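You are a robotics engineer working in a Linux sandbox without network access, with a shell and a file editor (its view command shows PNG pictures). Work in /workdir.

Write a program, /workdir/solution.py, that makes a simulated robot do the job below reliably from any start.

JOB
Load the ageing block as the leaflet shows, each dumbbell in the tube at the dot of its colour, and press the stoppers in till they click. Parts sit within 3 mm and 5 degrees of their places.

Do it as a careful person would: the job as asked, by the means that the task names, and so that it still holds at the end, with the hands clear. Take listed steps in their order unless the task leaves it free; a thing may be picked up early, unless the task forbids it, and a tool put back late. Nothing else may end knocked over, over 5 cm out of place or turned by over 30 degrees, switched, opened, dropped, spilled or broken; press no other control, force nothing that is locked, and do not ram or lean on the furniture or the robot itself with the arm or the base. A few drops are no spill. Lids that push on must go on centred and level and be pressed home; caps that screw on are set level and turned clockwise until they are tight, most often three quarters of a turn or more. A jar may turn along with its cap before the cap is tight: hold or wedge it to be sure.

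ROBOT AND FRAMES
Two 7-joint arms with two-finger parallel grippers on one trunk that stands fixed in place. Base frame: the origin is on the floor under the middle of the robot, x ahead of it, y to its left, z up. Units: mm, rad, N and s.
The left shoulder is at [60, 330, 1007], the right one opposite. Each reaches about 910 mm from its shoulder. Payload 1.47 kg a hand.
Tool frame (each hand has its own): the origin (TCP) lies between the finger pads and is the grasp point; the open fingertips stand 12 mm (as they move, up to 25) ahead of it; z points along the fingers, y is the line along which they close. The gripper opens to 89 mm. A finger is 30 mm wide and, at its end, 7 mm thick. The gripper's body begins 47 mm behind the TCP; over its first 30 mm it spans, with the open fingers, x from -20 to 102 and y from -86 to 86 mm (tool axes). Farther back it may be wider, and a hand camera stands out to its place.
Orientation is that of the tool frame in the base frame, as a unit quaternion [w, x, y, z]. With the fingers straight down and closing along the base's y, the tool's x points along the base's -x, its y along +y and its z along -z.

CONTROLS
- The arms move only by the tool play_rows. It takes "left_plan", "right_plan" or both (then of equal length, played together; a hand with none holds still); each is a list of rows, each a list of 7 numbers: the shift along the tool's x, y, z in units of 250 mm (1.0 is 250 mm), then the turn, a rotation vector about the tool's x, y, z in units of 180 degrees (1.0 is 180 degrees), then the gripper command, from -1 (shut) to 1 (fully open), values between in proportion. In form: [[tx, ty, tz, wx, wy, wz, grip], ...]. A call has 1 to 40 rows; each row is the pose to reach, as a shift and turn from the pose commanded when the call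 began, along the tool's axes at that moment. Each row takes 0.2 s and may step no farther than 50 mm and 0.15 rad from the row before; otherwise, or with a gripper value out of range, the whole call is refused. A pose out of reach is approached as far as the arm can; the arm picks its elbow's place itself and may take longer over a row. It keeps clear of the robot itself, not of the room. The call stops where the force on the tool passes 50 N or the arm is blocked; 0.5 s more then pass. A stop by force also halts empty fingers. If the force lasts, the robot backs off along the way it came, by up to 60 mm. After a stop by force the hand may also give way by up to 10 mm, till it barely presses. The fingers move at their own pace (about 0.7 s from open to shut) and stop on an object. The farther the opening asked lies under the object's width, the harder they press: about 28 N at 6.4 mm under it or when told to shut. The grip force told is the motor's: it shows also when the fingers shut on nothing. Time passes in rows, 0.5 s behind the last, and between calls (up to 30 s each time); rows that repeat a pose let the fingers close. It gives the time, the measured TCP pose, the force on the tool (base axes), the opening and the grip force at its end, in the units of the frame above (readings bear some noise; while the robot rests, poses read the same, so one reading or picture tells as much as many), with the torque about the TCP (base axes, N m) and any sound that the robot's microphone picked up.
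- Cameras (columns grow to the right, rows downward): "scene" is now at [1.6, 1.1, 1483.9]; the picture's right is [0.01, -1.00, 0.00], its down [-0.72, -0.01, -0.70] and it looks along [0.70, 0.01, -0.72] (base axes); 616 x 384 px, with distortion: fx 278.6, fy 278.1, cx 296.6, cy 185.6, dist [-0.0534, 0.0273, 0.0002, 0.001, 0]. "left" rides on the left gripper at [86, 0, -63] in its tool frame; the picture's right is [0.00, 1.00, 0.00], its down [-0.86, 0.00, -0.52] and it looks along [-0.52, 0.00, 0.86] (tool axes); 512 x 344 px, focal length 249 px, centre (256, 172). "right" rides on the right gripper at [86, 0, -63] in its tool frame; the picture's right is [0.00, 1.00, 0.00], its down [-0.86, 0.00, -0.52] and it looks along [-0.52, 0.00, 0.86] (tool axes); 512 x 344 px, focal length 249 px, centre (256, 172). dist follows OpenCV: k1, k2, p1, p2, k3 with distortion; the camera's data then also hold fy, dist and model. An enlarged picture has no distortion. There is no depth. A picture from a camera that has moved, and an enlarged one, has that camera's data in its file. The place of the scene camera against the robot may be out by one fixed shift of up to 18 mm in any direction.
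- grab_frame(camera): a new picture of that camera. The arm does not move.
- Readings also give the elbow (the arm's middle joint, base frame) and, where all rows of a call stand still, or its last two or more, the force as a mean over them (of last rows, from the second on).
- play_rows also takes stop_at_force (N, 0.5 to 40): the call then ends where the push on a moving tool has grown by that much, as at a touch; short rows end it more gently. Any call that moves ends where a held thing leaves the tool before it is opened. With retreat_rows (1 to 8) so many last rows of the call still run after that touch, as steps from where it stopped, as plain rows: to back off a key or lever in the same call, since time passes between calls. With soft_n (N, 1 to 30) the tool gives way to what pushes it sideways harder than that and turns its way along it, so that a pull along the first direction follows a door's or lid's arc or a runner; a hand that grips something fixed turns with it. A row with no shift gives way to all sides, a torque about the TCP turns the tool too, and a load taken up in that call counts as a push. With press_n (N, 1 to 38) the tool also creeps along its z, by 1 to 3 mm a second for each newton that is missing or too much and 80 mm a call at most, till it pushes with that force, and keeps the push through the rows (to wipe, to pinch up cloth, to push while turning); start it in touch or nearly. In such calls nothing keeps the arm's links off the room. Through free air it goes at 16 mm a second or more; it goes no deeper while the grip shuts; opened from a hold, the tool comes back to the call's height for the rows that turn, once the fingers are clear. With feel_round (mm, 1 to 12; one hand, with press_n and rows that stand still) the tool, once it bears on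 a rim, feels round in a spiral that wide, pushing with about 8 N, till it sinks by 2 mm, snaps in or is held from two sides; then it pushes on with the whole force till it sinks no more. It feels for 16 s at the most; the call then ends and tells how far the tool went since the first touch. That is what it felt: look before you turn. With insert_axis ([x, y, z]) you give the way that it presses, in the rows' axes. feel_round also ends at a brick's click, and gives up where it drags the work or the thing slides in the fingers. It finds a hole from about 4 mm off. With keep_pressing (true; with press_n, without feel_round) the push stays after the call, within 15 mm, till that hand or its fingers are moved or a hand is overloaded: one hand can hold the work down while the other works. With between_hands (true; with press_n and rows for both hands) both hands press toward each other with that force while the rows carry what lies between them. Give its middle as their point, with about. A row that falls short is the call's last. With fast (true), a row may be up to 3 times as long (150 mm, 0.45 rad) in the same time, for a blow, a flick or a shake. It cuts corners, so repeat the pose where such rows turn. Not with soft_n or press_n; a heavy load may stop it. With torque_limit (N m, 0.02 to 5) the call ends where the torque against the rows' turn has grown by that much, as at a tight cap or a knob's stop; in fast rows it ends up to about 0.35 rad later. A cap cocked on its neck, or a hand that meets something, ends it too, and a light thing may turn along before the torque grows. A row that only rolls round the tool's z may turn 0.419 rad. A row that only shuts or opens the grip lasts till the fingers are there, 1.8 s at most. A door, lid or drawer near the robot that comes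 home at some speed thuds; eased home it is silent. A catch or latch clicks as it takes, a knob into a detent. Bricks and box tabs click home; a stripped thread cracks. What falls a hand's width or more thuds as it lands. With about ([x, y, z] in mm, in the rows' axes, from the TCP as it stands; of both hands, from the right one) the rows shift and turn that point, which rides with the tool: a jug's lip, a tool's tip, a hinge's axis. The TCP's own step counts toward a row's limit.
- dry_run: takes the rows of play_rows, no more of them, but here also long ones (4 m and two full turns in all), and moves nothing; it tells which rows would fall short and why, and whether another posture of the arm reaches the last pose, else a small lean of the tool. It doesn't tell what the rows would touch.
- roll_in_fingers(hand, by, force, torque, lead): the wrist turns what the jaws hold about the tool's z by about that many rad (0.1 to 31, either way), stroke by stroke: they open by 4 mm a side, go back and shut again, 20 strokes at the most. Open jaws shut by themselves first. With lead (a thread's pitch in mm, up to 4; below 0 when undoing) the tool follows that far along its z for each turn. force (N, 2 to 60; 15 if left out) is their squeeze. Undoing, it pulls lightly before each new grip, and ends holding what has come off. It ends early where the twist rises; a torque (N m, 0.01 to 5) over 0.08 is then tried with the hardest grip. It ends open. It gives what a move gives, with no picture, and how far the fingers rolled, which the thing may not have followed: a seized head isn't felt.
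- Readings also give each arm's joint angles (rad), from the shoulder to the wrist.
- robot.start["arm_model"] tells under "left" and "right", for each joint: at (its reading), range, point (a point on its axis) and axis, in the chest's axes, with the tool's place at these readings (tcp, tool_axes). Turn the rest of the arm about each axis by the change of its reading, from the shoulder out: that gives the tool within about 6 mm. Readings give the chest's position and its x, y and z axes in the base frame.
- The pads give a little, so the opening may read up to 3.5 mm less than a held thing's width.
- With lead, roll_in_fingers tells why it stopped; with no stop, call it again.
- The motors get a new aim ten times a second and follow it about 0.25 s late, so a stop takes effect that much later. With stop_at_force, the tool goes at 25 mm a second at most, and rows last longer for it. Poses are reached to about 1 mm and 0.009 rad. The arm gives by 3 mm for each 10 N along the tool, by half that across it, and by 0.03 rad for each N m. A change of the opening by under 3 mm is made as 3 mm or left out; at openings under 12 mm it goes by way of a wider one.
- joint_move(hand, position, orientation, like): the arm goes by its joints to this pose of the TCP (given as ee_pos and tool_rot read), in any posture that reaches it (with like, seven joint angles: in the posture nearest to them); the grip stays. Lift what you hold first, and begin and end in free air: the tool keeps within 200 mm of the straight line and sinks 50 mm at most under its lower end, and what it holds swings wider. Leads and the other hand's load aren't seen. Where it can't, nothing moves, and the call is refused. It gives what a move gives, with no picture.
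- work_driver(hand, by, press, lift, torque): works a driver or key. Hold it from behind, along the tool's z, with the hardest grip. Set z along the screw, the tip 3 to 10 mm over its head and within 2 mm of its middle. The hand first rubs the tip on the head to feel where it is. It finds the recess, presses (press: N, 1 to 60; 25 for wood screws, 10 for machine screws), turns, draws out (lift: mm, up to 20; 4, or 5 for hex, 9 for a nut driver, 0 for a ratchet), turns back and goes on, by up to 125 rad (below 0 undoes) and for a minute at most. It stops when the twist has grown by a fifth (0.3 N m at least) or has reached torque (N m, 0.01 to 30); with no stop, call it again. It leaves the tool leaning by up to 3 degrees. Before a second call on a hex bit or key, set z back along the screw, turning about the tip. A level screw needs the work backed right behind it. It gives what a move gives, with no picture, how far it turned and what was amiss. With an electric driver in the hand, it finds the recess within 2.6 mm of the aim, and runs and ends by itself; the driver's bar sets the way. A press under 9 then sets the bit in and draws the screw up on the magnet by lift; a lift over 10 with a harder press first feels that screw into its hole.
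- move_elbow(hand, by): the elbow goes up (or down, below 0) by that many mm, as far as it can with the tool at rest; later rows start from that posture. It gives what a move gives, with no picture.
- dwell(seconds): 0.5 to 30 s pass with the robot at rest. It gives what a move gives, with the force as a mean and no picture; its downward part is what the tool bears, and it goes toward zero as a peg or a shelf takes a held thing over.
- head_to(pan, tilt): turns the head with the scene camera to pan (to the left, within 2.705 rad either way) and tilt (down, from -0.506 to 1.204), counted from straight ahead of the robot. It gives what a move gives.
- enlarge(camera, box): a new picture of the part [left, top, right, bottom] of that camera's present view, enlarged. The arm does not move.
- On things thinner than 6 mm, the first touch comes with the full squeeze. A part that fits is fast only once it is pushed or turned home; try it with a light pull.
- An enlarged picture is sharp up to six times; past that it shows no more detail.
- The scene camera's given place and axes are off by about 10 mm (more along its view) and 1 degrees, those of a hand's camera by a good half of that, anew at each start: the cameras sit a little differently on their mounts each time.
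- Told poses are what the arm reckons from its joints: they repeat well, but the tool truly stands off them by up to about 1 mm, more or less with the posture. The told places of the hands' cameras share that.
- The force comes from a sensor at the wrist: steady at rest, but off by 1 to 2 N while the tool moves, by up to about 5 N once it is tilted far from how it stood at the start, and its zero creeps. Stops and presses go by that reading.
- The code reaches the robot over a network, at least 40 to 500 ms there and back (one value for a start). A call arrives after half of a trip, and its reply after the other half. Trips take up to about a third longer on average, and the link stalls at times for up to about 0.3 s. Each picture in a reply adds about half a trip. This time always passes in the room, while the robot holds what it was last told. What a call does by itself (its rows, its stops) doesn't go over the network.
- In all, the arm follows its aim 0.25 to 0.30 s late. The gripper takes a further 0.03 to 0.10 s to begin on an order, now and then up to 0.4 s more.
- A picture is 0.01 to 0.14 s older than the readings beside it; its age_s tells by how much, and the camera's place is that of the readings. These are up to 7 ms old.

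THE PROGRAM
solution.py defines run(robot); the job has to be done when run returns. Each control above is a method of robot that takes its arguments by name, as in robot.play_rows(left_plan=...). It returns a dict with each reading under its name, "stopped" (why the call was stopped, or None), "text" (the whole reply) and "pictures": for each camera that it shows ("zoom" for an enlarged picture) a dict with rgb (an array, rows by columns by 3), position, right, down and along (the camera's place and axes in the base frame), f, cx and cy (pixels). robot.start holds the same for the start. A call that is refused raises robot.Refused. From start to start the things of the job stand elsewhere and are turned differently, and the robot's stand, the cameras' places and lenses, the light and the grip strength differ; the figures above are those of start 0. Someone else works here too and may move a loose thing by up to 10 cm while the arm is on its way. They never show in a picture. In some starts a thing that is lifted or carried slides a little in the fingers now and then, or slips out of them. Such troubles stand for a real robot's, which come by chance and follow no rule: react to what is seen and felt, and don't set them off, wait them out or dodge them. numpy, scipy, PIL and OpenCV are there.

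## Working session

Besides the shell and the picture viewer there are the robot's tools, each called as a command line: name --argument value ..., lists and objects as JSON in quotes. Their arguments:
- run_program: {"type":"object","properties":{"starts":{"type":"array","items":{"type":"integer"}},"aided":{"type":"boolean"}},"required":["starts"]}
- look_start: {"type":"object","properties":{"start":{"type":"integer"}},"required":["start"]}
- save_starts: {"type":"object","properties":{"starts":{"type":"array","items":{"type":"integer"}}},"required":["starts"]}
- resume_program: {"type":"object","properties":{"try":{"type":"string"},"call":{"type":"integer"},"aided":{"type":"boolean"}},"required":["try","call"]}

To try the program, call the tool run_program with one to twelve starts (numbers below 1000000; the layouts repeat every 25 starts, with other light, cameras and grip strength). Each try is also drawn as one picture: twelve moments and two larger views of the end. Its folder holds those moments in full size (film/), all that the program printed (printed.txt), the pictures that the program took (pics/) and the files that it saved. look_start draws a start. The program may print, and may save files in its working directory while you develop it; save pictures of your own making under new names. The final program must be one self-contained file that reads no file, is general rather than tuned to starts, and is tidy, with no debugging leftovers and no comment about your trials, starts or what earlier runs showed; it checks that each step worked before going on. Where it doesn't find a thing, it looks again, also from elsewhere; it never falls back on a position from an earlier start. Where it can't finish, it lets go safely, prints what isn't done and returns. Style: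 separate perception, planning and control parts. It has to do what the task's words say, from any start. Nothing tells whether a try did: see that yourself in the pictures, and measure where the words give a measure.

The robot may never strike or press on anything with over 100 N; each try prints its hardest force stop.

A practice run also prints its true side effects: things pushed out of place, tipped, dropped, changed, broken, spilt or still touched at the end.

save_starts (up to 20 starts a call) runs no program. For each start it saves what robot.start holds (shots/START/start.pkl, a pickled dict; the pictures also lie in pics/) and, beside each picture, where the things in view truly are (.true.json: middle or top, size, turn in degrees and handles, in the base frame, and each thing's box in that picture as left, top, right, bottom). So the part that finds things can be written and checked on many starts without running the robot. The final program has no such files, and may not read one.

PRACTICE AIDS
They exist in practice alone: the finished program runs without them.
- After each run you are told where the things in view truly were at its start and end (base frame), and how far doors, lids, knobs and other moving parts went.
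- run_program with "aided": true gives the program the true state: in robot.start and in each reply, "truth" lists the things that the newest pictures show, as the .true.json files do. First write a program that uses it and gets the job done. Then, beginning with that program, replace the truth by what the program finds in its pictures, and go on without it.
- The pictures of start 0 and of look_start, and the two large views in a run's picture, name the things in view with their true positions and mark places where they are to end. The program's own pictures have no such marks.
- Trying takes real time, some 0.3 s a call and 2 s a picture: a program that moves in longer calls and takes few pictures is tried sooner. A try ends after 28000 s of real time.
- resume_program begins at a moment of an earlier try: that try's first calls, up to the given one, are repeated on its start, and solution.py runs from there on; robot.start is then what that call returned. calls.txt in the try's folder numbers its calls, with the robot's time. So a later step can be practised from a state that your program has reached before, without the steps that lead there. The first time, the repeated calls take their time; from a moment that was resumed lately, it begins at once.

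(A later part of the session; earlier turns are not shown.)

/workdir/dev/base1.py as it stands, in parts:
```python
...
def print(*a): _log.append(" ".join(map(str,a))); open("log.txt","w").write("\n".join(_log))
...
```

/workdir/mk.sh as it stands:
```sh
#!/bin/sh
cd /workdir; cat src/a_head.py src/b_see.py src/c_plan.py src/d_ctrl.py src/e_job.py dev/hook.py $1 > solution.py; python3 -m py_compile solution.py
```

run_program --starts '[126,127,128,129,130,131,132,133]' --aided true

```text
start 126: the program ran to its end; ended at 1727 s after 1056 calls; force stops 0; side effects: none; picture: runs/060_start126/film.png
truly, at the start (base frame, mm): ageing block middle [658.0, 159.0, 855.0], turned 161.0 degrees; ageing tube middle [651.0, 483.0, 888.0], turned -90.0 degrees; small dumbbell middle [571.0, 375.0, 875.0], turned -90.0 degrees; vent pipe middle [680.0, -67.0, 873.0], turned -70.0 degrees; ageing tube middle [650.0, 429.0, 888.0], turned -90.0 degrees; small dumbbell middle [572.0, 483.0, 875.0], turned -90.0 degrees; vent pipe middle [695.0, -108.0, 873.0], turned -70.0 degrees; ageing tube middle [650.0, 375.0, 888.0], turned -90.0 degrees; small dumbbell middle [571.0, 321.0, 875.0], turned -90.0 degrees; vent pipe middle [710.0, -149.0, 873.0], turned -70.0 degrees; ageing tube middle [650.0, 321.0, 888.0], turned -90.0 degrees; small dumbbell middle [571.0, 429.0, 875.0], turned -90.0 degrees; vent pipe middle [725.0, -191.0, 873.0], turned -70.0 degrees; dial thermometer middle [740.0, -233.0, 875.0], turned -70.0 degrees; stopper middle [612.0, -101.0, 851.0], turned -70.0 degrees; stopper middle [630.0, -152.0, 851.0], turned -70.0 degrees
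truly, at the end (base frame, mm): ageing block middle [658.0, 159.0, 855.0], turned 161.0 degrees; ageing tube middle [606.0, 168.0, 888.0], turned -111.0 degrees; small dumbbell middle [747.0, 119.0, 879.0], turned -19.0 degrees; vent pipe middle [747.0, 119.0, 956.0], turned -63.0 degrees; ageing tube middle [654.0, 152.0, 888.0], turned -106.0 degrees; small dumbbell middle [702.0, 134.0, 879.0], turned 157.0 degrees; vent pipe middle [700.0, 135.0, 956.0], turned -57.0 degrees; ageing tube middle [700.0, 136.0, 888.0], turned -109.0 degrees; small dumbbell middle [655.0, 152.0, 879.0], turned -20.0 degrees; vent pipe middle [654.0, 152.0, 956.0], turned -55.0 degrees; ageing tube middle [748.0, 119.0, 888.0], turned -105.0 degrees; small dumbbell middle [607.0, 168.0, 879.0], turned -19.0 degrees; vent pipe middle [606.0, 168.0, 956.0], turned -44.0 degrees; dial thermometer middle [558.0, 185.0, 874.0], turned -72.0 degrees; stopper middle [700.0, 136.0, 939.0], turned -55.0 degrees; stopper middle [748.0, 119.0, 939.0], turned -49.0 degrees
The block is loaded.
back back U0 U0 U0 U0 L7 ring U0 U0 back U0 back U0 U0 back back END[(0, 3), (0, 0), (0, 2), (0, 1)] t=1727

start 127: the program ran to its end; ended at 2134 s after 1151 calls; force stops 0; side effects: none; picture: runs/060_start127/film.png
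truly, at the start (base frame, mm): ageing block middle [600.0, 51.0, 855.0], turned -28.0 degrees; ageing tube middle [659.0, 415.0, 888.0], turned -83.0 degrees; small dumbbell middle [593.0, 299.0, 875.0], turned -83.0 degrees; ageing tube middle [665.0, 362.0, 888.0], turned -83.0 degrees; small dumbbell middle [581.0, 406.0, 875.0], turned -83.0 degrees; ageing tube middle [671.0, 308.0, 888.0], turned -83.0 degrees; small dumbbell middle [599.0, 245.0, 875.0], turned -83.0 degrees; ageing tube middle [678.0, 254.0, 888.0], turned -83.0 degrees; small dumbbell middle [587.0, 353.0, 875.0], turned -83.0 degrees; vent pipe middle [698.0, -254.0, 873.0], turned -92.0 degrees; dial thermometer middle [697.0, -299.0, 875.0], turned -92.0 degrees; stopper middle [621.0, -290.0, 851.0], turned -92.0 degrees; guide bar middle [554.0, 785.0, 851.0], turned -90.0 degrees; spacer disc middle [614.0, 730.0, 847.0], turned -90.0 degrees; spacer disc middle [614.0, 785.0, 847.0], turned -90.0 degrees; plunger weight middle [680.0, 730.0, 873.0], turned -90.0 degrees
truly, at the end (base frame, mm): ageing block middle [600.0, 51.0, 855.0], turned -28.0 degrees; ageing tube middle [517.0, 103.0, 888.0], turned -103.0 degrees; small dumbbell middle [518.0, 104.0, 879.0], turned -29.0 degrees; vent pipe middle [649.0, 33.0, 956.0], turned -77.0 degrees; ageing tube middle [605.0, 57.0, 888.0], turned -107.0 degrees; small dumbbell middle [562.0, 80.0, 879.0], turned -28.0 degrees; vent pipe middle [605.0, 57.0, 956.0], turned -81.0 degrees; ageing tube middle [561.0, 80.0, 888.0], turned -99.0 degrees; small dumbbell middle [606.0, 56.0, 879.0], turned -26.0 degrees; vent pipe middle [562.0, 79.0, 956.0], turned -71.0 degrees; ageing tube middle [649.0, 34.0, 888.0], turned -78.0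 degrees; small dumbbell middle [650.0, 35.0, 879.0], turned -28.0 degrees; vent pipe middle [517.0, 103.0, 956.0], turned -102.0 degrees; dial thermometer middle [695.0, 9.0, 875.0], turned -27.0 degrees; stopper middle [517.0, 103.0, 939.0], turned -58.0 degrees; stopper middle [605.0, 57.0, 939.0], turned -82.0 degrees
truly, parts that move: fourth island drawer slides from 0 (shut) to 360 (open) mm: 0 at the start, 0 to 0 on the way, 0 at the end
Setback with stopper 4: it isn't where it was. Looking again.
The block is loaded.
L6 U0 U0 U0 U2 L8 U0 U0 SB(stopper 3 it isn't where it was) back U0 U0 U0 END[(0, 0), (0, 1), (0, 1), (0, 1)] t=2134

start 128: the program ran to its end; ended at 1997 s after 1177 calls; force stops 0; side effects: none; picture: runs/060_start128/film.png
truly, at the start (base frame, mm): ageing block middle [661.0, 46.0, 855.0], turned 158.0 degrees; ageing tube middle [697.0, 413.0, 888.0], turned -95.0 degrees; small dumbbell middle [608.0, 312.0, 875.0], turned -95.0 degrees; vent pipe middle [736.0, -94.0, 873.0], turned -87.0 degrees; ageing tube middle [692.0, 359.0, 888.0], turned -95.0 degrees; vent pipe middle [738.0, -138.0, 873.0], turned -87.0 degrees; ageing tube middle [687.0, 305.0, 888.0], turned -95.0 degrees; small dumbbell middle [603.0, 259.0, 875.0], turned -95.0 degrees; vent pipe middle [740.0, -182.0, 873.0], turned -87.0 degrees; ageing tube middle [682.0, 251.0, 888.0], turned -95.0 degrees; small dumbbell middle [613.0, 366.0, 875.0], turned -95.0 degrees; vent pipe middle [743.0, -226.0, 873.0], turned -87.0 degrees; dial thermometer middle [745.0, -271.0, 875.0], turned -87.0 degrees; stopper middle [660.0, -107.0, 851.0], turned -87.0 degrees; stopper middle [663.0, -161.0, 851.0], turned -87.0 degrees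; stopper middle [666.0, -215.0, 851.0], turned -87.0 degrees
truly, at the end (base frame, mm): ageing block middle [661.0, 46.0, 855.0], turned 158.0 degrees; ageing tube middle [610.0, 58.0, 888.0], turned -115.0 degrees; small dumbbell middle [745.0, 2.0, 879.0], turned -22.0 degrees; vent pipe middle [749.0, 1.0, 956.0], turned -79.0 degrees; ageing tube middle [656.0, 39.0, 888.0], turned -111.0 degrees; small dumbbell middle [703.0, 20.0, 879.0], turned 157.0 degrees; vent pipe middle [703.0, 20.0, 956.0], turned -81.0 degrees; ageing tube middle [703.0, 20.0, 888.0], turned -111.0 degrees; small dumbbell middle [658.0, 39.0, 879.0], turned -20.0 degrees; vent pipe middle [656.0, 38.0, 956.0], turned -73.0 degrees; ageing tube middle [748.0, 1.0, 888.0], turned -112.0 degrees; small dumbbell middle [610.0, 62.0, 879.0], turned 158.0 degrees; vent pipe middle [610.0, 57.0, 956.0], turned -108.0 degrees; dial thermometer middle [563.0, 76.0, 875.0], turned -91.0 degrees; stopper middle [703.0, 20.0, 939.0], turned -104.0 degrees; stopper middle [748.0, 1.0, 939.0], turned -69.0 degrees
Setback with stopper 2: it isn't where it was. Looking again.
The block is loaded.
U0 U0 U2 L6 ring U0 L6 U0 U0 back U0 SB(stopper 1 it isn't where it was) back U0 U0 LEANS3 LEANS3 slid(ther-2/4) ring END[(0, 5), (0, 2), (0, 2), (7, 6)] t=1997

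start 129: the program ran to its end; ended at 1746 s after 1157 calls; force stops 0; side effects: none; picture: runs/060_start129/film.png
truly, at the start (base frame, mm): ageing block middle [664.0, -54.0, 855.0], turned -58.0 degrees; ageing tube middle [744.0, 328.0, 888.0], turned -108.0 degrees; small dumbbell middle [635.0, 251.0, 875.0], turned -108.0 degrees; vent pipe middle [645.0, -255.0, 873.0], turned -75.0 degrees; ageing tube middle [727.0, 277.0, 888.0], turned -108.0 degrees; small dumbbell middle [669.0, 353.0, 875.0], turned -108.0 degrees; vent pipe middle [657.0, -298.0, 873.0], turned -75.0 degrees; ageing tube middle [710.0, 226.0, 888.0], turned -108.0 degrees; small dumbbell middle [618.0, 199.0, 875.0], turned -108.0 degrees; vent pipe middle [668.0, -340.0, 873.0], turned -75.0 degrees; ageing tube middle [692.0, 175.0, 888.0], turned -108.0 degrees; small dumbbell middle [652.0, 302.0, 875.0], turned -108.0 degrees; vent pipe middle [679.0, -383.0, 873.0], turned -75.0 degrees; dial thermometer middle [690.0, -426.0, 875.0], turned -75.0 degrees; stopper middle [574.0, -283.0, 851.0], turned -75.0 degrees; stopper middle [588.0, -335.0, 851.0], turned -75.0 degrees
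truly, at the end (base frame, mm): ageing block middle [664.0, -54.0, 855.0], turned -58.0 degrees; ageing tube middle [618.0, 34.0, 888.0], turned -134.0 degrees; small dumbbell middle [619.0, 34.0, 879.0], turned -58.0 degrees; vent pipe middle [698.0, -94.0, 956.0], turned -57.0 degrees; ageing tube middle [645.0, -9.0, 888.0], turned -124.0 degrees; small dumbbell middle [646.0, -9.0, 879.0], turned -60.0 degrees; vent pipe middle [670.0, -51.0, 956.0], turned -58.0 degrees; ageing tube middle [671.0, -51.0, 888.0], turned -121.0 degrees; small dumbbell middle [673.0, -49.0, 879.0], turned -61.0 degrees; vent pipe middle [645.0, -9.0, 956.0], turned -53.0 degrees; ageing tube middle [698.0, -94.0, 888.0], turned -118.0 degrees; small dumbbell middle [697.0, -93.0, 879.0], turned 122.0 degrees; vent pipe middle [618.0, 34.0, 956.0], turned -99.0 degrees; dial thermometer middle [726.0, -137.0, 875.0], turned -4.0 degrees; stopper middle [698.0, -94.0, 939.0], turned -65.0 degrees; stopper middle [645.0, -9.0, 939.0], turned -30.0 degrees
Setback with stopper 2: it isn't where it was. Looking again.
The block is loaded.
slid(tube-18/1) L7 U0 L5 U0 U0 L6 U0 U0 back U0 U0 SB(stopper 1 it isn't where it was) U0 back END[(0, 1), (0, 1), (0, 2), (0, 1)] t=1746

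start 130: the program ran to its end; ended at 1748 s after 1074 calls; force stops 0; side effects: none; picture: runs/060_start130/film.png
truly, at the start (base frame, mm): ageing block middle [677.0, 44.0, 855.0], turned -85.0 degrees; ageing tube middle [647.0, 435.0, 888.0], turned -85.0 degrees; small dumbbell middle [578.0, 321.0, 875.0], turned -85.0 degrees; vent pipe middle [679.0, -146.0, 873.0], turned -65.0 degrees; ageing tube middle [651.0, 382.0, 888.0], turned -85.0 degrees; small dumbbell middle [568.0, 428.0, 875.0], turned -85.0 degrees; vent pipe middle [697.0, -186.0, 873.0], turned -65.0 degrees; ageing tube middle [656.0, 328.0, 888.0], turned -85.0 degrees; small dumbbell middle [583.0, 267.0, 875.0], turned -85.0 degrees; vent pipe middle [716.0, -226.0, 873.0], turned -65.0 degrees; ageing tube middle [661.0, 274.0, 888.0], turned -85.0 degrees; small dumbbell middle [573.0, 374.0, 875.0], turned -85.0 degrees; vent pipe middle [734.0, -266.0, 873.0], turned -65.0 degrees; dial thermometer middle [753.0, -307.0, 875.0], turned -65.0 degrees; stopper middle [613.0, -187.0, 851.0], turned -65.0 degrees; stopper middle [636.0, -236.0, 851.0], turned -65.0 degrees
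truly, at the end (base frame, mm): ageing block middle [677.0, 44.0, 855.0], turned -85.0 degrees; ageing tube middle [690.0, -8.0, 888.0], turned -110.0 degrees; small dumbbell middle [677.0, 144.0, 879.0], turned -88.0 degrees; vent pipe middle [676.0, 142.0, 956.0], turned -38.0 degrees; ageing tube middle [681.0, 92.0, 888.0], turned -149.0 degrees; small dumbbell middle [679.0, 92.0, 879.0], turned -84.0 degrees; vent pipe middle [681.0, 92.0, 956.0], turned -46.0 degrees; ageing tube middle [677.0, 142.0, 888.0], turned -130.0 degrees; small dumbbell middle [686.0, 41.0, 879.0], turned -84.0 degrees; vent pipe middle [686.0, 41.0, 956.0], turned -49.0 degrees; ageing tube middle [685.0, 42.0, 888.0], turned -110.0 degrees; small dumbbell middle [692.0, -7.0, 879.0], turned -83.0 degrees; vent pipe middle [690.0, -8.0, 956.0], turned 0.0 degrees; dial thermometer middle [695.0, -57.0, 875.0], turned -11.0 degrees; stopper middle [677.0, 142.0, 939.0], turned -45.0 degrees; stopper middle [681.0, 92.0, 939.0], turned -59.0 degrees
truly, parts that move: third island drawer slides from 0 (shut) to 360 (open) mm: 0 at the start, 0 to 0 on the way, 0 at the end
The block is loaded.
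L8 U0 L6 U0 U0 U0 U0 U0 U0 U0 U0 END[(0, 4), (0, 1), (0, 2), (0, 3)] t=1747

start 131: the program ran to its end; ended at 1654 s after 1084 calls; force stops 0; side effects: none; picture: runs/060_start131/film.png
truly, at the start (base frame, mm): ageing block middle [650.0, 25.0, 855.0], turned -160.0 degrees; ageing tube middle [679.0, 422.0, 888.0], turned -86.0 degrees; small dumbbell middle [607.0, 308.0, 875.0], turned -86.0 degrees; vent pipe middle [717.0, -154.0, 873.0], turned -110.0 degrees; ageing tube middle [682.0, 368.0, 888.0], turned -86.0 degrees; small dumbbell middle [600.0, 416.0, 875.0], turned -86.0 degrees; vent pipe middle [702.0, -195.0, 873.0], turned -110.0 degrees; ageing tube middle [686.0, 314.0, 888.0], turned -86.0 degrees; small dumbbell middle [611.0, 255.0, 875.0], turned -86.0 degrees; vent pipe middle [687.0, -237.0, 873.0], turned -110.0 degrees; ageing tube middle [690.0, 260.0, 888.0], turned -86.0 degrees; small dumbbell middle [604.0, 362.0, 875.0], turned -86.0 degrees; vent pipe middle [672.0, -278.0, 873.0], turned -110.0 degrees; dial thermometer middle [657.0, -320.0, 875.0], turned -110.0 degrees; stopper middle [643.0, -136.0, 851.0], turned -110.0 degrees; stopper middle [624.0, -187.0, 851.0], turned -110.0 degrees
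truly, at the end (base frame, mm): ageing block middle [650.0, 25.0, 855.0], turned -160.0 degrees; ageing tube middle [698.0, 33.0, 888.0], turned -96.0 degrees; small dumbbell middle [746.0, 51.0, 879.0], turned -160.0 degrees; vent pipe middle [745.0, 50.0, 956.0], turned -106.0 degrees; ageing tube middle [745.0, 51.0, 888.0], turned -106.0 degrees; small dumbbell middle [699.0, 33.0, 879.0], turned -160.0 degrees; vent pipe middle [698.0, 33.0, 956.0], turned -103.0 degrees; ageing tube middle [650.0, 16.0, 888.0], turned -93.0 degrees; small dumbbell middle [651.0, 16.0, 879.0], turned -156.0 degrees; vent pipe middle [650.0, 17.0, 956.0], turned -96.0 degrees; ageing tube middle [604.0, -1.0, 888.0], turned -86.0 degrees; small dumbbell middle [605.0, -1.0, 879.0], turned -160.0 degrees; vent pipe middle [604.0, -1.0, 956.0], turned -112.0 degrees; dial thermometer middle [556.0, -18.0, 874.0], turned -91.0 degrees; stopper middle [745.0, 51.0, 939.0], turned -106.0 degrees; stopper middle [698.0, 33.0, 939.0], turned -100.0 degrees
The block is loaded.
U0 L7 U0 U0 U0 U0 back U0 back U0 U0 back slid(vent-1/4) ring ring ring ring ring ring ring ring ring ring ring ring ring ring END[(0, 1), (0, 1), (0, 2), (0, 1)] t=1654

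start 132: the program ran to its end; ended at 1714 s after 1059 calls; force stops 0; side effects: none; picture: runs/060_start132/film.png
truly, at the start (base frame, mm): ageing block middle [627.0, 96.0, 855.0], turned -105.0 degrees; ageing tube middle [721.0, 502.0, 888.0], turned -78.0 degrees; vent pipe middle [667.0, -123.0, 873.0], turned -97.0 degrees; ageing tube middle [732.0, 449.0, 888.0], turned -78.0 degrees; small dumbbell middle [643.0, 486.0, 875.0], turned -78.0 degrees; vent pipe middle [662.0, -166.0, 873.0], turned -97.0 degrees; ageing tube middle [742.0, 396.0, 888.0], turned -78.0 degrees; vent pipe middle [657.0, -210.0, 873.0], turned -97.0 degrees; ageing tube middle [753.0, 343.0, 888.0], turned -78.0 degrees; vent pipe middle [652.0, -254.0, 873.0], turned -97.0 degrees; dial thermometer middle [647.0, -298.0, 875.0], turned -97.0 degrees; stopper middle [590.0, -123.0, 851.0], turned -97.0 degrees; stopper middle [584.0, -176.0, 851.0], turned -97.0 degrees; stopper middle [578.0, -230.0, 851.0], turned -97.0 degrees; stopper middle [572.0, -284.0, 851.0], turned -97.0 degrees; guide bar middle [604.0, 785.0, 851.0], turned -90.0 degrees
truly, at the end (base frame, mm): ageing block middle [627.0, 96.0, 855.0], turned -105.0 degrees; ageing tube middle [634.0, 91.0, 888.0], turned -69.0 degrees; small dumbbell middle [662.0, 190.0, 879.0], turned -105.0 degrees; vent pipe middle [662.0, 188.0, 956.0], turned -85.0 degrees; ageing tube middle [621.0, 44.0, 888.0], turned -108.0 degrees; small dumbbell middle [687.0, 285.0, 831.0], turned -82.0 degrees; vent pipe middle [634.0, 91.0, 956.0], turned -78.0 degrees; ageing tube middle [647.0, 141.0, 888.0], turned -99.0 degrees; small dumbbell middle [634.0, 92.0, 879.0], turned -105.0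 degrees; vent pipe middle [621.0, 44.0, 956.0], turned -77.0 degrees; ageing tube middle [661.0, 188.0, 888.0], turned -114.0 degrees; small dumbbell middle [622.0, 41.0, 879.0], turned -106.0 degrees; vent pipe middle [652.0, -254.0, 873.0], turned -97.0 degrees; dial thermometer middle [608.0, -6.0, 875.0], turned -58.0 degrees; stopper middle [661.0, 188.0, 939.0], turned -87.0 degrees; stopper middle [634.0, 91.0, 939.0], turned -126.0 degrees
truly, parts that move: third island drawer slides from 0 (shut) to 360 (open) mm: 0 at the start, 0 to 0 on the way, 0 at the end
Setback with dumbbell 2: stopped in row 10 (left hand): the held thing left the tool; the commanded pose is now the measured one. Looking again.
Setback with dumbbell 2: it isn't where it was. Looking again.
Setback with dumbbell 2: it isn't in the fingers. Looking again.
Setback with dumbbell 2: it isn't in the fingers. Looking again.
Giving up dumbbell 2: all attempts failed.
Setback with stopper 3: stopped in row 7 (right hand): the held thing left the tool; the commanded pose is now the measured one. Looking again.
Not done: dumbbell 2 isn't loaded; stopper 2 isn't loaded; vent pipe 2 isn't loaded.
ring U0 U0 heard SB(dumbbell 1 stopped in row 10 (left hand)) SB(dumbbell 1 it isn't where it was) SB(dumbbell 1 it isn't in the fingers) SB(dumbbell 1 it isn't in the fingers) L6 U0 U0 back U0 SB(stopper 2 stopped in row 7 (right hand):) U0 END[(0, 1), None, (0, 2), (0, 4)] t=1714

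start 133: the program ran to its end; ended at 1848 s after 1212 calls; force stops 0; side effects: none; picture: runs/060_start133/film.png
truly, at the start (base frame, mm): ageing block middle [668.0, 140.0, 855.0], turned 126.0 degrees; ageing tube middle [665.0, 537.0, 888.0], turned -78.0 degrees; vent pipe middle [727.0, -63.0, 873.0], turned -111.0 degrees; ageing tube middle [677.0, 484.0, 888.0], turned -78.0 degrees; small dumbbell middle [588.0, 520.0, 875.0], turned -78.0 degrees; vent pipe middle [711.0, -105.0, 873.0], turned -111.0 degrees; ageing tube middle [688.0, 431.0, 888.0], turned -78.0 degrees; vent pipe middle [695.0, -146.0, 873.0], turned -111.0 degrees; ageing tube middle [700.0, 379.0, 888.0], turned -78.0 degrees; small dumbbell middle [600.0, 467.0, 875.0], turned -78.0 degrees; vent pipe middle [679.0, -187.0, 873.0], turned -111.0 degrees; dial thermometer middle [663.0, -229.0, 875.0], turned -111.0 degrees; stopper middle [653.0, -44.0, 851.0], turned -111.0 degrees; stopper middle [633.0, -95.0, 851.0], turned -111.0 degrees; stopper middle [614.0, -145.0, 851.0], turned -111.0 degrees; stopper middle [594.0, -195.0, 851.0], turned -111.0 degrees
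truly, at the end (base frame, mm): ageing block middle [668.0, 140.0, 855.0], turned 126.0 degrees; ageing tube middle [631.0, 178.0, 888.0], turned -117.0 degrees; small dumbbell middle [718.0, 54.0, 879.0], turned -52.0 degrees; vent pipe middle [631.0, 177.0, 956.0], turned -96.0 degrees; ageing tube middle [660.0, 137.0, 888.0], turned -117.0 degrees; small dumbbell middle [690.0, 98.0, 879.0], turned -54.0 degrees; vent pipe middle [719.0, 56.0, 956.0], turned -102.0 degrees; ageing tube middle [718.0, 56.0, 888.0], turned -99.0 degrees; small dumbbell middle [660.0, 136.0, 879.0], turned -54.0 degrees; vent pipe middle [661.0, 137.0, 956.0], turned -98.0 degrees; ageing tube middle [690.0, 97.0, 888.0], turned -103.0 degrees; small dumbbell middle [630.0, 177.0, 879.0], turned -52.0 degrees; vent pipe middle [690.0, 97.0, 956.0], turned -127.0 degrees; dial thermometer middle [600.0, 219.0, 875.0], turned -92.0 degrees; stopper middle [631.0, 178.0, 939.0], turned -102.0 degrees; stopper middle [718.0, 56.0, 939.0], turned -106.0 degrees
truly, parts that move: fourth island drawer slides from 0 (shut) to 360 (open) mm: 0 at the start, 0 to 0 on the way, 0 at the end; third island drawer slides from 0 (shut) to 360 (open) mm: 0 at the start, 0 to 0 on the way, 0 at the end
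The block is loaded.
L7 U0 U0 L7 U0 L7 U0 L7 U0 U0 U0 U0 U0 END[(0, 2), (0, 1), (0, 2), (0, 2)] t=1848
```

```bash
cd /workdir; grep -n -E "looked|levered|eased|placed|press|SETBACK|vent pipe [0-9]|stopper [0-9] (l|r)|dumbbell [0-9] (l|r)|mouth|drawn|touch|lifted|insert \[ *-?[1-9]" runs/060_start128/log.txt | cut -c1-190 | sed -n 1,120p
```

```text
10: 138.3   mouth None
19: 218.0   placed tube 0 (array([ 0.26, -1.37, -0.29]), 0, 90)
20: 218.0   mouth None
28: 287.0   placed tube 1 (array([-0.22, -0.93, -0.29]), 0, -88)
29: 287.0   mouth None
37: 356.6   placed tube 2 (array([-0.61,  0.01, -0.29]), 0, -89)
38: 356.6   mouth None
46: 423.2   placed tube 3 (array([ 0.8 , -0.64, -0.29]), 0, 87)
47: 423.2   mouth None
48: 423.2 dumbbell 2 left t34 h-95>-22 c16 w3.0 z1033 f31.5
52: 457.2   held insert [-1.62 -1.21 -0.43] 0 w 2.7
56: 497.8   looked 0 (array([-2.48, -0.05,  0.  ]), array([-2.48, -0.05,  0.  ])) TRUE (array([-2.73, -1.4 , -0.29]), 0, 0)
57: 497.8   placed dumbbell 0 (array([-2.73, -1.4 , -0.29]), 0, 0)
60: 503.9   looked 0 (array([-2.57, -0.06,  0.  ]), array([-2.57, -0.06,  0.  ])) TRUE (array([-2.71, -1.17, -0.29]), 0, 0)
61: 503.9 vent pipe 0 right t34 h20>25 c0 w7 z1047 f0
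65: 553.1   levered 13.823585560629695 [ 2.3  0.2 -0.1] None
66: 553.1      levered dumbbell [745.0, 2.0, 880.0] 3 -22.0
67: 553.1      levered tube [747.0, 1.0, 889.0] 3 -112.0
68: 560.1      eased dumbbell [747.0, 2.0, 879.0] 0 -22.0
69: 560.1      eased tube [750.0, 2.0, 888.0] 0 -112.0
76: 597.6   looked 0 (array([-1.79,  0.31,  0.  ]), array([-1.79,  0.31,  0.  ])) TRUE (array([-1.52,  2.32, -0.29]), 0, 0)
77: 597.6   mouth None
78: 597.6 dumbbell 0 left t31 h85>-22 c16 w3.0 z1033 f31.5
86: 675.3   looked 1 (array([0.9 , 1.44, 0.  ]), array([0.9 , 1.44, 0.  ])) TRUE (array([ 0.95, -0.22,  0.71]), 2, 0)
87: 675.3   placed dumbbell 1 (array([ 0.95, -0.22,  0.71]), 2, 0)
90: 681.1   looked 1 (array([0.77, 1.55, 0.  ]), array([0.77, 1.55, 0.  ])) TRUE (array([0.78, 0.14, 0.71]), 2, 0)
91: 681.1   mouth None
92: 681.1 dumbbell 3 right t68 h-5>68 c14 w12.3 z1033 f31.5
101: 762.8   looked 2 (array([3.38, 7.84, 0.  ]), array([0.92, 1.09, 0.  ])) TRUE (array([ 2.07,  2.97, -0.29]), 6, 2)
102: 762.8   placed dumbbell 2 (array([ 2.07,  2.97, -0.29]), 6, 2)
105: 768.8   looked 2 (array([3.69, 7.54, 0.  ]), array([1.56, 0.78, 0.  ])) TRUE (array([ 2.16,  2.97, -0.29]), 6, 2)
106: 768.8 vent pipe 0 right t31 h20>30 c0 w7 z1047 f0
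110: 832.5   touch [ 0.04  0.25 -0.47] [-0.02  0.16  3.45]
111: 832.5      touch dumbbell [658.0, 43.0, 879.0] 6 -20.0
112: 832.5      touch tube [655.0, 40.0, 888.0] 0 -111.0
113: 836.6   drawn [-2.13 -6.76 -0.  ] [-2.16 -6.35 -0.17] [-0.14  0.08  3.6 ]
114: 836.6      drawn dumbbell [657.0, 40.0, 879.0] 1 -20.0
115: 836.6      drawn tube [655.0, 39.0, 888.0] 0 -111.0
116: 839.0      lifted dumbbell [657.0, 40.0, 879.0] 0 -20.0
117: 839.0      lifted tube [655.0, 39.0, 888.0] 0 -111.0
123: 884.3   insert [1. 0. 0.] 0.9 [-0.6  0.3  0.3]
126: 902.7   looked 2 (array([0.77, 0.65, 0.  ]), array([0.77, 0.65, 0.  ])) TRUE (array([ 1.1 ,  0.12, -0.29]), 0, 2)
127: 902.7   mouth None
128: 902.7 dumbbell 1 left t31 h-5>-112 c11 w12.3 z1033 f31.5
137: 977.1   looked 3 (array([-3.7 , -8.12,  0.  ]), array([-0.58, -0.57,  0.  ])) TRUE (array([-1.55, -5.06, -0.29]), 6, 0)
138: 977.1   placed dumbbell 3 (array([-1.55, -5.06, -0.29]), 6, 0)
141: 983.0   looked 3 (array([-3.73, -8.11,  0.  ]), array([-0.61, -0.58,  0.  ])) TRUE (array([-1.47, -4.77, -0.29]), 6, 0)
142: 983.0 vent pipe 0 right t31 h20>30 c0 w7 z1047 f0
146:1041.3   touch [-0.52  0.56 -0.77] [0.03 0.02 2.47]
147:1041.3      touch dumbbell [608.0, 54.0, 879.0] 7 158.0
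148:1041.3      touch tube [610.0, 57.0, 888.0] 0 -115.0
149:1045.4   drawn [ 3.12  7.53 -0.  ] [ 2.48  8.66 -0.27] [ 0.02 -0.01  3.5 ]
150:1045.4      drawn dumbbell [609.0, 58.0, 879.0] 0 158.0
151:1045.4      drawn tube [610.0, 58.0, 888.0] 0 -115.0
152:1047.8      lifted dumbbell [609.0, 58.0, 880.0] 1 158.0
153:1047.8      lifted tube [610.0, 58.0, 888.0] 0 -115.0
155:1060.9   held insert [1.08 0.43 0.98] 0 w 6.8
160:1097.5   looked 3 (array([-0.61,  0.14,  0.  ]), array([-0.61,  0.14,  0.  ])) TRUE (array([-0.15, -0.77, -0.29]), 0, 0)
163:1104.4   looked 0 (array([-1.95,  0.86,  0.  ]), array([-1.95,  0.86,  0.  ])) TRUE (array([-1.81, -0.42, -0.29]), 0, 0)
166:1110.5   mouth [0.77 0.28 0.  ]
167:1110.5 stopper 1 left t34 h-50>-30 c0 w34 z987 f0
175:1192.7   press True [ 0.14  0.08 20.53]
177:1203.1   placed stopper 0 (array([-0.65, -1.7 , -0.79]), 0, -47)
180:1209.7   looked 1 (array([-0.11, -0.65,  0.  ]), array([-0.11, -0.65,  0.  ])) TRUE (array([-0.37, -1.25, -0.29]), 0, 0)
183:1215.5   mouth [-0.01 -0.37  0.  ]
184:1215.5 stopper 0 left t31 h-35>-30 c0 w34 z1002 f0
187:1236.7 !! SETBACK stopper 1 it isn't where it was
197:1280.8   mouth [-0.06 -0.37  0.  ]
198:1280.8 stopper 0 right t34 h30>5 c0 w34 z1002 f0
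204:1326.4   held insert [ 1.76  0.79 -1.07] 1 w 33.1
206:1364.9   press True [ 0.11  0.13 20.64]
208:1376.1   placed stopper 1 (array([ 0.54,  1.43, -0.79]), 0, -82)
211:1391.4   looked 2 (array([0.72, 0.7 , 0.  ]), array([0.72, 0.7 , 0.  ])) TRUE (array([ 1.2 , -0.15, -0.29]), 0, 2)
214:1397.2   mouth [-0.66  0.32  0.  ]
215:1397.2 stopper 2 right t37 h40>10 c1 w34 z1002 f0
219:1434.7   held insert [ 1.8   0.63 -0.57] 1 w 33.1
221:1473.0   press True [ 0.27  0.48 20.51]
223:1484.4   placed stopper 2 (array([-0.13,  1.54, -0.79]), 0, 84)
226:1499.1   looked 3 (array([-0.68,  0.14,  0.  ]), array([-0.68,  0.14,  0.  ])) TRUE (array([-0.47, -0.64, -0.29]), 0, 0)
229:1505.1   mouth [ 0.43 -0.37  0.  ]
230:1505.1 stopper 3 right t37 h5>10 c0 w34 z1002 f0
236:1582.1   press True [ 0.18 -0.86 20.9 ]
238:1594.5   placed stopper 3 (array([-0.11,  2.  , -0.79]), 0, -61)
241:1601.7   mouth [-0.49 -0.38  0.  ]
242:1601.7 vent pipe 0 right t34 h20>25 c0 w7 z1047 f0
249:1660.0   placed vent pipe 0 (array([ 0.72,  0.75, -1.29]), 0, -57)
252:1673.0   mouth [ 0.5  -0.47  0.  ]
253:1673.0 vent pipe 1 right t31 h20>25 c0 w7 z1084 f0
260:1736.1   placed vent pipe 1 (array([ 1.21,  1.09, -1.29]), 0, -60)
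263:1748.9   mouth [-0.24  0.01  0.  ]
264:1748.9 vent pipe 2 right t31 h15>30 c0 w7 z1084 f0
271:1810.3   placed vent pipe 2 (array([ 0.22,  0.42, -1.29]), 0, -51)
274:1823.0   mouth [ 0.12 -0.09  0.  ]
275:1823.0 vent pipe 3 right t31 h60>40 c2 w7 z1084 f0
279:1861.9   held insert [1.06 1.35 0.78] 0 w 6.8
282:1884.0   placed vent pipe 3 (array([ 0.07,  1.66, -1.29]), 0, -86)
283:1884.0   mouth None
291:1930.6   held insert [-1.63  2.87 -1.81] 4 w 36.1
297:1974.5   insert [1. 0. 0.] 6.2 [0.2 2.3 0.6]
299:1980.1   placed thermometer 0 (array([ 0.32,  0.56, -0.79]), 3, -69)
```

```bash
cd /workdir; sed -n 161,240p runs/060_start128/log.txt | cut -c1-170; cat dev/when.py
```

```text
1104.4   track block [ 0.42 -0.56  0.   -0.  ] 0.90/0.90 0.73
1104.4   dumbbell [ 0.2  -0.13 -0.07] [-1.95  0.86  0.  ] 42.3125 1.23 [-1.95  0.56  0.  ]
1104.4   looked 0 (array([-1.95,  0.86,  0.  ]), array([-1.95,  0.86,  0.  ])) TRUE (array([-1.81, -0.42, -0.29]), 0, 0)
1110.5   track block [-0.01 -0.02  0.    0.  ] 0.93/0.93 0.73
1110.5   locate tube [0.77 0.28 0.  ] 0.94 0.64
1110.5   mouth [0.77 0.28 0.  ]
1110.5 stopper 1 left t34 h-50>-30 c0 w34 z987 f0
1125.0   track tray [0.5 2.7 0.  0. ] 1.03/1.03 0.85
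1129.3   locate stopper [ 0.68 -0.08  0.  ] 1.18 0.98
1148.7   track block [ 0.16 -0.25  0.    0.  ] 0.25/0.25 0.23
1152.0   stepped back
1152.0   track block [-0.18  0.26  0.    0.  ] 0.67/0.67 0.58
1155.1   held insert [-0.99 -1.73 -0.07] 0 w 33.4
1165.5   insert [0. 0. 0.] 0.2 [0.  0.6 0.1]
1192.7   press True [ 0.14  0.08 20.53]
1203.1   locate stopper [-1.44 -1.05  0.  ] 1.03 0.93
1203.1   placed stopper 0 (array([-0.65, -1.7 , -0.79]), 0, -47)
1209.7   track block [ 0.16 -0.02  0.   -0.  ] 1.02/1.02 0.80
1209.7   dumbbell [-0.21  0.01  0.2 ] [-0.11 -0.65  0.  ] 40.375 1.17 [-0.11 -0.95  0.  ]
1209.7   looked 1 (array([-0.11, -0.65,  0.  ]), array([-0.11, -0.65,  0.  ])) TRUE (array([-0.37, -1.25, -0.29]), 0, 0)
1215.5   track block [ 0.01  0.05  0.   -0.  ] 1.03/1.03 0.79
1215.5   locate tube [-0.01 -0.37  0.  ] 0.92 0.59
1215.5   mouth [-0.01 -0.37  0.  ]
1215.5 stopper 0 left t31 h-35>-30 c0 w34 z1002 f0
1230.7   track tray [0.23 0.22 0.   0.  ] 1.07/1.07 0.82
1234.2   locate stopper [-0.08  4.16  0.  ] 0.07 0.14
1236.7 !! SETBACK stopper 1 it isn't where it was
1242.1   see block [660.97  46.58 830.29   2.76] 1.09 0.95 [0.1  0.03]
1246.6   track block [-0.5   0.01  0.   -0.  ] 1.01/1.01 0.80
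1246.6   locate stopper [-0.96  3.2   0.  ] 0.29 0.23
1259.9   see tray [ 697.3  -189.66  830.29    4.75] 1.02 0.85 [0.13 0.67]
1265.8   locate stopper [1.3  5.09 0.  ] 0.03 0.18
1265.8   locate stopper [ 12.37 -58.38   0.  ] 0.97 0.70
1265.8   locate stopper [-0.12  0.07  0.  ] 1.15 0.99
1280.8   track block [ 0.14 -0.16  0.   -0.  ] 1.01/1.01 0.81
1280.8   locate tube [-0.06 -0.37  0.  ] 0.89 0.60
1280.8   mouth [-0.06 -0.37  0.  ]
1280.8 stopper 0 right t34 h30>5 c0 w34 z1002 f0
1294.1   track tray [ 0.11  0.23  0.   -0.  ] 1.03/1.03 0.85
1297.9   locate stopper [-0.57  0.28  0.  ] 1.11 0.99
1319.4   track block [ 0.02 -2.08  0.   -0.01] 0.40/0.40 0.49
1323.0   stepped back
1323.0   track block [ 0.42 -2.34  0.   -0.01] 0.84/0.84 0.81
1326.4   held insert [ 1.76  0.79 -1.07] 1 w 33.1
1337.6   insert [0. 0. 0.] 1.5 [ 0.  -0.1  0.8]
1364.9   press True [ 0.11  0.13 20.64]
1374.8   locate stopper [ 0.16 -0.17  0.  ] 1.05 0.97
1376.1   placed stopper 1 (array([ 0.54,  1.43, -0.79]), 0, -82)
1391.4   track block [-0.39  2.74  0.    0.01] 1.05/1.05 0.87
1391.4   dumbbell [ 0.29  0.12 -0.41] [0.72 0.7  0.  ] 36.5625 1.27 [0.72 0.7  0.  ]
1391.4   looked 2 (array([0.72, 0.7 , 0.  ]), array([0.72, 0.7 , 0.  ])) TRUE (array([ 1.2 , -0.15, -0.29]), 0, 2)
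1397.2   track block [-0.05 -0.15  0.    0.  ] 1.11/1.11 0.84
1397.2   locate tube [-0.66  0.32  0.  ] 0.90 0.53
1397.2   mouth [-0.66  0.32  0.  ]
1397.2 stopper 2 right t37 h40>10 c1 w34 z1002 f0
1411.1   track tray [ 0.04 -0.    0.    0.  ] 1.00/1.00 0.83
1414.9   locate stopper [-0.16 -0.27  0.  ] 1.09 0.94
1434.7   track block [ 0.43 -2.58  0.   -0.01] 0.58/0.58 0.61
1434.7   held insert [ 1.8   0.63 -0.57] 1 w 33.1
1445.9   insert [0. 0. 0.] 1.5 [ 0.5 -0.9  0.7]
1473.0   press True [ 0.27  0.48 20.51]
1483.1   locate stopper [ 0.25 -0.51  0.  ] 1.11 0.96
1484.4   placed stopper 2 (array([-0.13,  1.54, -0.79]), 0, 84)
1499.1   track block [-0.28  2.67  0.    0.01] 0.92/0.92 0.79
1499.1   dumbbell [-0.11  0.14 -0.03] [-0.68  0.14  0.  ] 37.25 1.11 [-0.68  0.14  0.  ]
1499.1   looked 3 (array([-0.68,  0.14,  0.  ]), array([-0.68,  0.14,  0.  ])) TRUE (array([-0.47, -0.64, -0.29]), 0, 0)
1505.1   track block [-0.04 -0.05  0.   -0.  ] 0.98/0.98 0.77
1505.1   locate tube [ 0.43 -0.37  0.  ] 0.88 0.58
1505.1   mouth [ 0.43 -0.37  0.  ]
1505.1 stopper 3 right t37 h5>10 c0 w34 z1002 f0
1517.2   track tray [-0.18 -0.11  0.    0.  ] 0.95/0.95 0.81
1520.8   locate stopper [-0.16 -0.3   0.  ] 1.15 0.97
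1542.5   track block [ 0.59 -2.97  0.   -0.01] 0.76/0.76 0.75
1542.5   held insert [0.3  0.13 0.23] 0 w 33.8
1554.0   insert [0. 0. 0.] 0.6 [ 0.6 -0.8  0.2]
1582.1   press True [ 0.18 -0.86 20.9 ]
1592.3   locate stopper [-1.02  0.37  0.  ] 1.10 0.93
1594.5   placed stopper 3 (array([-0.11,  2.  , -0.79]), 0, -61)
1601.7   track block [-0.71  0.45  0.    0.  ] 0.76/0.76 0.72
1601.7   locate stopper [-0.49 -0.38  0.  ] 1.20 1.00
# usage: when.py RUNDIR name x y radius  -> changes in truth of the thing near (x,y)
exec(open('dev/lib.py').read())
S=pickle.load(open(sys.argv[1]+'/snaps.pkl','rb'));n=sys.argv[2];p=np.array([float(sys.argv[3]),float(sys.argv[4])]);last=None
for s in S:
    o=[(t['centre'],t['tilt'],t['yaw']) for t in s['truth'] if t['name']==n and np.linalg.norm(np.array(t['centre'][:2])-p)<float(sys.argv[5])]
    if o and o!=last: print('%.0f'%s['clock'],s['tag'][-40:],o)
    if o: last=o
    elif len(sys.argv)>6: print('%.0f'%s['clock'],'-')
```

```bash
cd /workdir; python3 dev/when.py runs/060_start128 'small dumbbell' 610 58 15 | tail -8; python3 dev/when.py runs/060_start128 'ageing tube' 610 58 15 | tail -5; echo; python3 dev/when.py runs/060_start128 'small dumbbell' 748 2 15 | tail -8;  python3 dev/when.py runs/060_start128 'ageing tube' 748 2 15 | tail -8; grep -n "" runs/060_start128/calls.txt | awk -F'[ :]+' '{print}' | sed -n '1,3p'; grep -n -E " 15[4-9][0-9]\.[0-9]" runs/060_start128/calls.txt | cut -c1-150
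```

```text
935 /load:dumb/follow [([609.0, 57.0, 983.0], 0, 158.0)]
977 /load:dumb/look_into_tube/follow [([608.0, 54.0, 879.0], 6, 158.0)]
1055 /stand_up/put_back/follow [([609.0, 58.0, 879.0], 0, 158.0)]
1592 /load:stop/locate [([610.0, 62.0, 879.0], 7, 158.0)]
393 /load:tube/follow [([610.0, 57.0, 960.0], 1, -116.0)]
421 /load:tube/locate [([610.0, 58.0, 888.0], 0, -115.0)]

457 /load:dumb/follow [([746.0, 1.0, 984.0], 0, -22.0)]
498 /load:dumb/look_into_tube/follow [([746.0, 1.0, 879.0], 0, -22.0)]
553 /stand_up [([745.0, 2.0, 880.0], 3, -22.0)]
560 /stand_up [([747.0, 2.0, 879.0], 0, -22.0)]
1203 /load:stop/locate [([745.0, 2.0, 879.0], 0, -22.0)]
186 /load:tube/follow [([748.0, 0.0, 961.0], 0, -110.0)]
216 /load:tube/locate [([749.0, 1.0, 888.0], 0, -112.0)]
553 /stand_up [([747.0, 1.0, 889.0], 3, -112.0)]
560 /stand_up [([750.0, 2.0, 888.0], 0, -112.0)]
1203 /load:stop/locate [([748.0, 1.0, 888.0], 0, -112.0)]
1:1 3.8 s joint_move
2:2 4.8 s play_rows
3:3 8.2 s joint_move
913:913 1540.0 s play_rows
914:914 1542.5 s play_rows
915:915 1542.7 s grab_frame
916:916 1543.9 s play_rows
917:917 1544.8 s play_rows
918:918 1545.8 s play_rows
919:919 1547.6 s play_rows
920:920 1554.0 s play_rows
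921:921 1555.1 s play_rows
922:922 1556.7 s play_rows
923:923 1557.8 s play_rows
924:924 1559.6 s play_rows
925:925 1560.7 s play_rows
926:926 1561.7 s play_rows
927:927 1562.6 s play_rows
928:928 1564.0 s play_rows
929:929 1566.8 s play_rows
930:930 1569.0 s play_rows
931:931 1571.2 s play_rows
932:932 1573.3 s play_rows
933:933 1575.6 s play_rows
934:934 1577.8 s play_rows
935:935 1579.9 s play_rows
936:936 1582.1 s play_rows
937:937 1589.8 s play_rows
938:938 1591.0 s play_rows
939:939 1592.3 s play_rows
940:940 1592.5 s enlarge
941:941 1594.5 s play_rows
942:942 1596.0 s play_rows
943:943 1598.4 s play_rows
```

```bash
cd /workdir; for d in runs/0[2-6]*; do p=$d/printed.txt; [ -f $p ] && grep -q END $p && echo "$(basename $d) $(grep -o -E 'LEANS[0-9]' $p | sort -u | tr '\n' ' ') $(grep -o 'END.*\]' $p)"; done | tail -75
```

```text
025_start50  END[(0, 3), (0, 0), (0, 2), (0, 2)]
025_start51  END[(0, 3), (0, 2), (0, 1), (0, 2)]
025_start52  END[(0, 1), (0, 0), (0, 2), (0, 0)]
025_start53  END[None, (0, 1), (0, 1), (0, 3)]
025_start54  END[(0, 2), None, (0, 3), None]
025_start56 LEANS1  END[(0, 2), (6, 4), (0, 3), (0, 1)]
025_start57  END[(0, 2), (0, 3), (0, 2), (0, 2)]
025_start58  END[(0, 2), (0, 1), None, (0, 1)]
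025_start60  END[(0, 4), (0, 3), (0, 2), (0, 1)]
025_start61  END[(0, 3), (0, 4), (0, 1), (0, 2)]
031_start50  END[(0, 2), (0, 2), (0, 2), (7, 7)]
031_start54 LEANS3  END[(0, 2), (0, 2), (0, 3), (15, 1)]
031_start56  END[(0, 4), (0, 3), (0, 4), (0, 4)]
031_start61  END[(0, 1), (0, 1), (0, 2), (0, 1)]
033_start75  END[(0, 1), (0, 2), (0, 2), (0, 1)]
033_start76  END[(0, 0), (0, 1), (0, 1), (0, 1)]
033_start78  END[(0, 0), (0, 1), (0, 2), (0, 3)]
033_start79  END[(0, 5), (0, 4), (0, 3), (0, 2)]
033_start81  END[(0, 3), (0, 2), (0, 2), (0, 2)]
033_start86  END[(0, 1), (0, 2), (0, 2), (0, 4)]
034_start100  END[(0, 2), (0, 1), (0, 2), (0, 2)]
034_start101  END[(0, 1), (0, 0), (0, 2), (0, 1)]
034_start102  END[(0, 3), (0, 1), (0, 1), (0, 1)]
034_start103  END[(0, 2), (0, 0), (0, 3), (0, 3)]
034_start104  END[(0, 1), (0, 1), (0, 1), (0, 3)]
034_start105  END[None, (0, 1), (0, 2), (0, 2)]
034_start106  END[(0, 2), (0, 1), (0, 1), (0, 2)]
034_start107  END[(0, 1), (0, 3), (0, 2), (0, 3)]
034_start108  END[(0, 1), (0, 1), (0, 1), (0, 1)]
034_start109  END[(0, 2), (0, 3), (0, 1), (0, 3)]
034_start110  END[(0, 3), (0, 2), (0, 1), (0, 2)]
034_start111  END[(0, 1), (0, 2), (0, 2), (0, 3)]
035_start125  END[(0, 3), (0, 2), (0, 3), (0, 2)]
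035_start127  END[(0, 0), (0, 0), (0, 0), (0, 0)]
036_start150  END[(0, 1), (0, 2), (0, 3), (0, 3)]
036_start152  END[(0, 1), (0, 2), (0, 0), (0, 1)]
060_start126  END[(0, 3), (0, 0), (0, 2), (0, 1)]
060_start127  END[(0, 0), (0, 1), (0, 1), (0, 1)]
060_start128 LEANS3  END[(0, 5), (0, 2), (0, 2), (7, 6)]
060_start129  END[(0, 1), (0, 1), (0, 2), (0, 1)]
060_start130  END[(0, 4), (0, 1), (0, 2), (0, 3)]
060_start131  END[(0, 1), (0, 1), (0, 2), (0, 1)]
060_start132  END[(0, 1), None, (0, 2), (0, 4)]
060_start133  END[(0, 2), (0, 1), (0, 2), (0, 2)]
```

```bash
cd /workdir; ls runs/060_start128; cat > dev/peek.py <<'EOF'
# dev: resumed anywhere; tells the true dumbbells and tubes seen by both hand cameras, now and a second later
def run(robot):
    print(robot.start['right_ee_pos'],robot.start['right_contact_force'],robot.start['right_opening'])
    for k in range(2):
        T=robot.grab_frame(camera='right')['truth']
        print([(t['name'][-8:],t['centre'],t['tilt']) for t in T if t['name'] in('small dumbbell','ageing tube','stopper') and np.hypot(t['centre'][0]-610,t['centre'][1]-58)<20])
        robot.dwell(seconds=1)
EOF
./mk.sh dev/peek.py
```

```text
calls.txt
film
film.png
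log.txt
pics
printed.txt
snaps.pkl
solution.py
```

resume_program --try "runs/060_start128" --call 928 --aided true

```text
start 128: the program ran to its end; ended at 1568 s after 4 calls; force stops 0; side effects: none; picture: runs/061_start128/film.png
truly, at the start (base frame, mm): ageing block middle [661.0, 46.0, 855.0], turned 158.0 degrees; ageing tube middle [697.0, 413.0, 888.0], turned -95.0 degrees; small dumbbell middle [608.0, 312.0, 875.0], turned -95.0 degrees; vent pipe middle [736.0, -94.0, 873.0], turned -87.0 degrees; ageing tube middle [692.0, 359.0, 888.0], turned -95.0 degrees; vent pipe middle [738.0, -138.0, 873.0], turned -87.0 degrees; ageing tube middle [687.0, 305.0, 888.0], turned -95.0 degrees; small dumbbell middle [603.0, 259.0, 875.0], turned -95.0 degrees; vent pipe middle [740.0, -182.0, 873.0], turned -87.0 degrees; ageing tube middle [682.0, 251.0, 888.0], turned -95.0 degrees; small dumbbell middle [613.0, 366.0, 875.0], turned -95.0 degrees; vent pipe middle [743.0, -226.0, 873.0], turned -87.0 degrees; dial thermometer middle [745.0, -271.0, 875.0], turned -87.0 degrees; stopper middle [660.0, -107.0, 851.0], turned -87.0 degrees; stopper middle [663.0, -161.0, 851.0], turned -87.0 degrees; stopper middle [666.0, -215.0, 851.0], turned -87.0 degrees
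truly, at the end (base frame, mm): ageing block middle [661.0, 46.0, 855.0], turned 158.0 degrees; ageing tube middle [610.0, 58.0, 888.0], turned -115.0 degrees; small dumbbell middle [745.0, 2.0, 879.0], turned -22.0 degrees; vent pipe middle [739.0, -97.0, 873.0], turned -85.0 degrees; ageing tube middle [656.0, 39.0, 888.0], turned -111.0 degrees; small dumbbell middle [703.0, 19.0, 879.0], turned 157.0 degrees; vent pipe middle [740.0, -140.0, 873.0], turned -88.0 degrees; ageing tube middle [703.0, 20.0, 888.0], turned -111.0 degrees; small dumbbell middle [658.0, 39.0, 879.0], turned -20.0 degrees; ageing tube middle [748.0, 1.0, 888.0], turned -112.0 degrees; small dumbbell middle [609.0, 58.0, 879.0], turned 158.0 degrees; stopper middle [703.0, 20.0, 939.0], turned -104.0 degrees; stopper middle [748.0, 1.0, 939.0], turned -69.0 degrees; stopper middle [656.0, 39.0, 939.0], turned -118.0 degrees; stopper middle [610.0, 58.0, 940.0], turned -83.0 degrees; parts board middle [698.0, -188.0, 850.0], turned -88.0 degrees
[607.6, 56.3, 985.7] [0.7, -0.6, 0.2] 14.4
[('ing tube', [610.0, 58.0, 888.0], 0), ('dumbbell', [609.0, 58.0, 879.0], 0), ('stopper', [610.0, 58.0, 940.0], 0)]
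[('ing tube', [610.0, 58.0, 888.0], 0), ('dumbbell', [609.0, 58.0, 879.0], 0), ('stopper', [610.0, 58.0, 940.0], 0)]
```

resume_program --try "runs/060_start128" --call 935 --aided true

```text
start 128: the program ran to its end; ended at 1584 s after 4 calls; force stops 0; side effects: ta stopper3 is still touched; picture: runs/062_start128/film.png
truly, at the start (base frame, mm): ageing block middle [661.0, 46.0, 855.0], turned 158.0 degrees; ageing tube middle [697.0, 413.0, 888.0], turned -95.0 degrees; small dumbbell middle [608.0, 312.0, 875.0], turned -95.0 degrees; vent pipe middle [736.0, -94.0, 873.0], turned -87.0 degrees; ageing tube middle [692.0, 359.0, 888.0], turned -95.0 degrees; vent pipe middle [738.0, -138.0, 873.0], turned -87.0 degrees; ageing tube middle [687.0, 305.0, 888.0], turned -95.0 degrees; small dumbbell middle [603.0, 259.0, 875.0], turned -95.0 degrees; vent pipe middle [740.0, -182.0, 873.0], turned -87.0 degrees; ageing tube middle [682.0, 251.0, 888.0], turned -95.0 degrees; small dumbbell middle [613.0, 366.0, 875.0], turned -95.0 degrees; vent pipe middle [743.0, -226.0, 873.0], turned -87.0 degrees; dial thermometer middle [745.0, -271.0, 875.0], turned -87.0 degrees; stopper middle [660.0, -107.0, 851.0], turned -87.0 degrees; stopper middle [663.0, -161.0, 851.0], turned -87.0 degrees; stopper middle [666.0, -215.0, 851.0], turned -87.0 degrees
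truly, at the end (base frame, mm): ageing block middle [661.0, 46.0, 855.0], turned 158.0 degrees; ageing tube middle [610.0, 58.0, 888.0], turned -115.0 degrees; vent pipe middle [739.0, -97.0, 873.0], turned -85.0 degrees; ageing tube middle [656.0, 39.0, 888.0], turned -111.0 degrees; small dumbbell middle [703.0, 19.0, 879.0], turned 157.0 degrees; vent pipe middle [740.0, -140.0, 873.0], turned -88.0 degrees; ageing tube middle [703.0, 20.0, 888.0], turned -111.0 degrees; small dumbbell middle [658.0, 39.0, 879.0], turned -20.0 degrees; ageing tube middle [748.0, 1.0, 888.0], turned -112.0 degrees; small dumbbell middle [609.0, 58.0, 879.0], turned 158.0 degrees; stopper middle [703.0, 20.0, 939.0], turned -104.0 degrees; stopper middle [748.0, 1.0, 939.0], turned -69.0 degrees; stopper middle [656.0, 39.0, 939.0], turned -118.0 degrees; stopper middle [610.0, 58.0, 940.0], turned -83.0 degrees; parts board middle [698.0, -188.0, 850.0], turned -88.0 degrees; leaflet middle [911.0, 39.0, 963.0], turned -90.0 degrees
[606.6, 55.9, 982.3] [1.0, -0.7, 19.0] 14.4
[('ing tube', [610.0, 58.0, 888.0], 0), ('dumbbell', [609.0, 58.0, 879.0], 0), ('stopper', [610.0, 58.0, 940.0], 1)]
[('ing tube', [610.0, 58.0, 888.0], 0), ('dumbbell', [609.0, 58.0, 879.0], 0), ('stopper', [610.0, 58.0, 940.0], 1)]
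```

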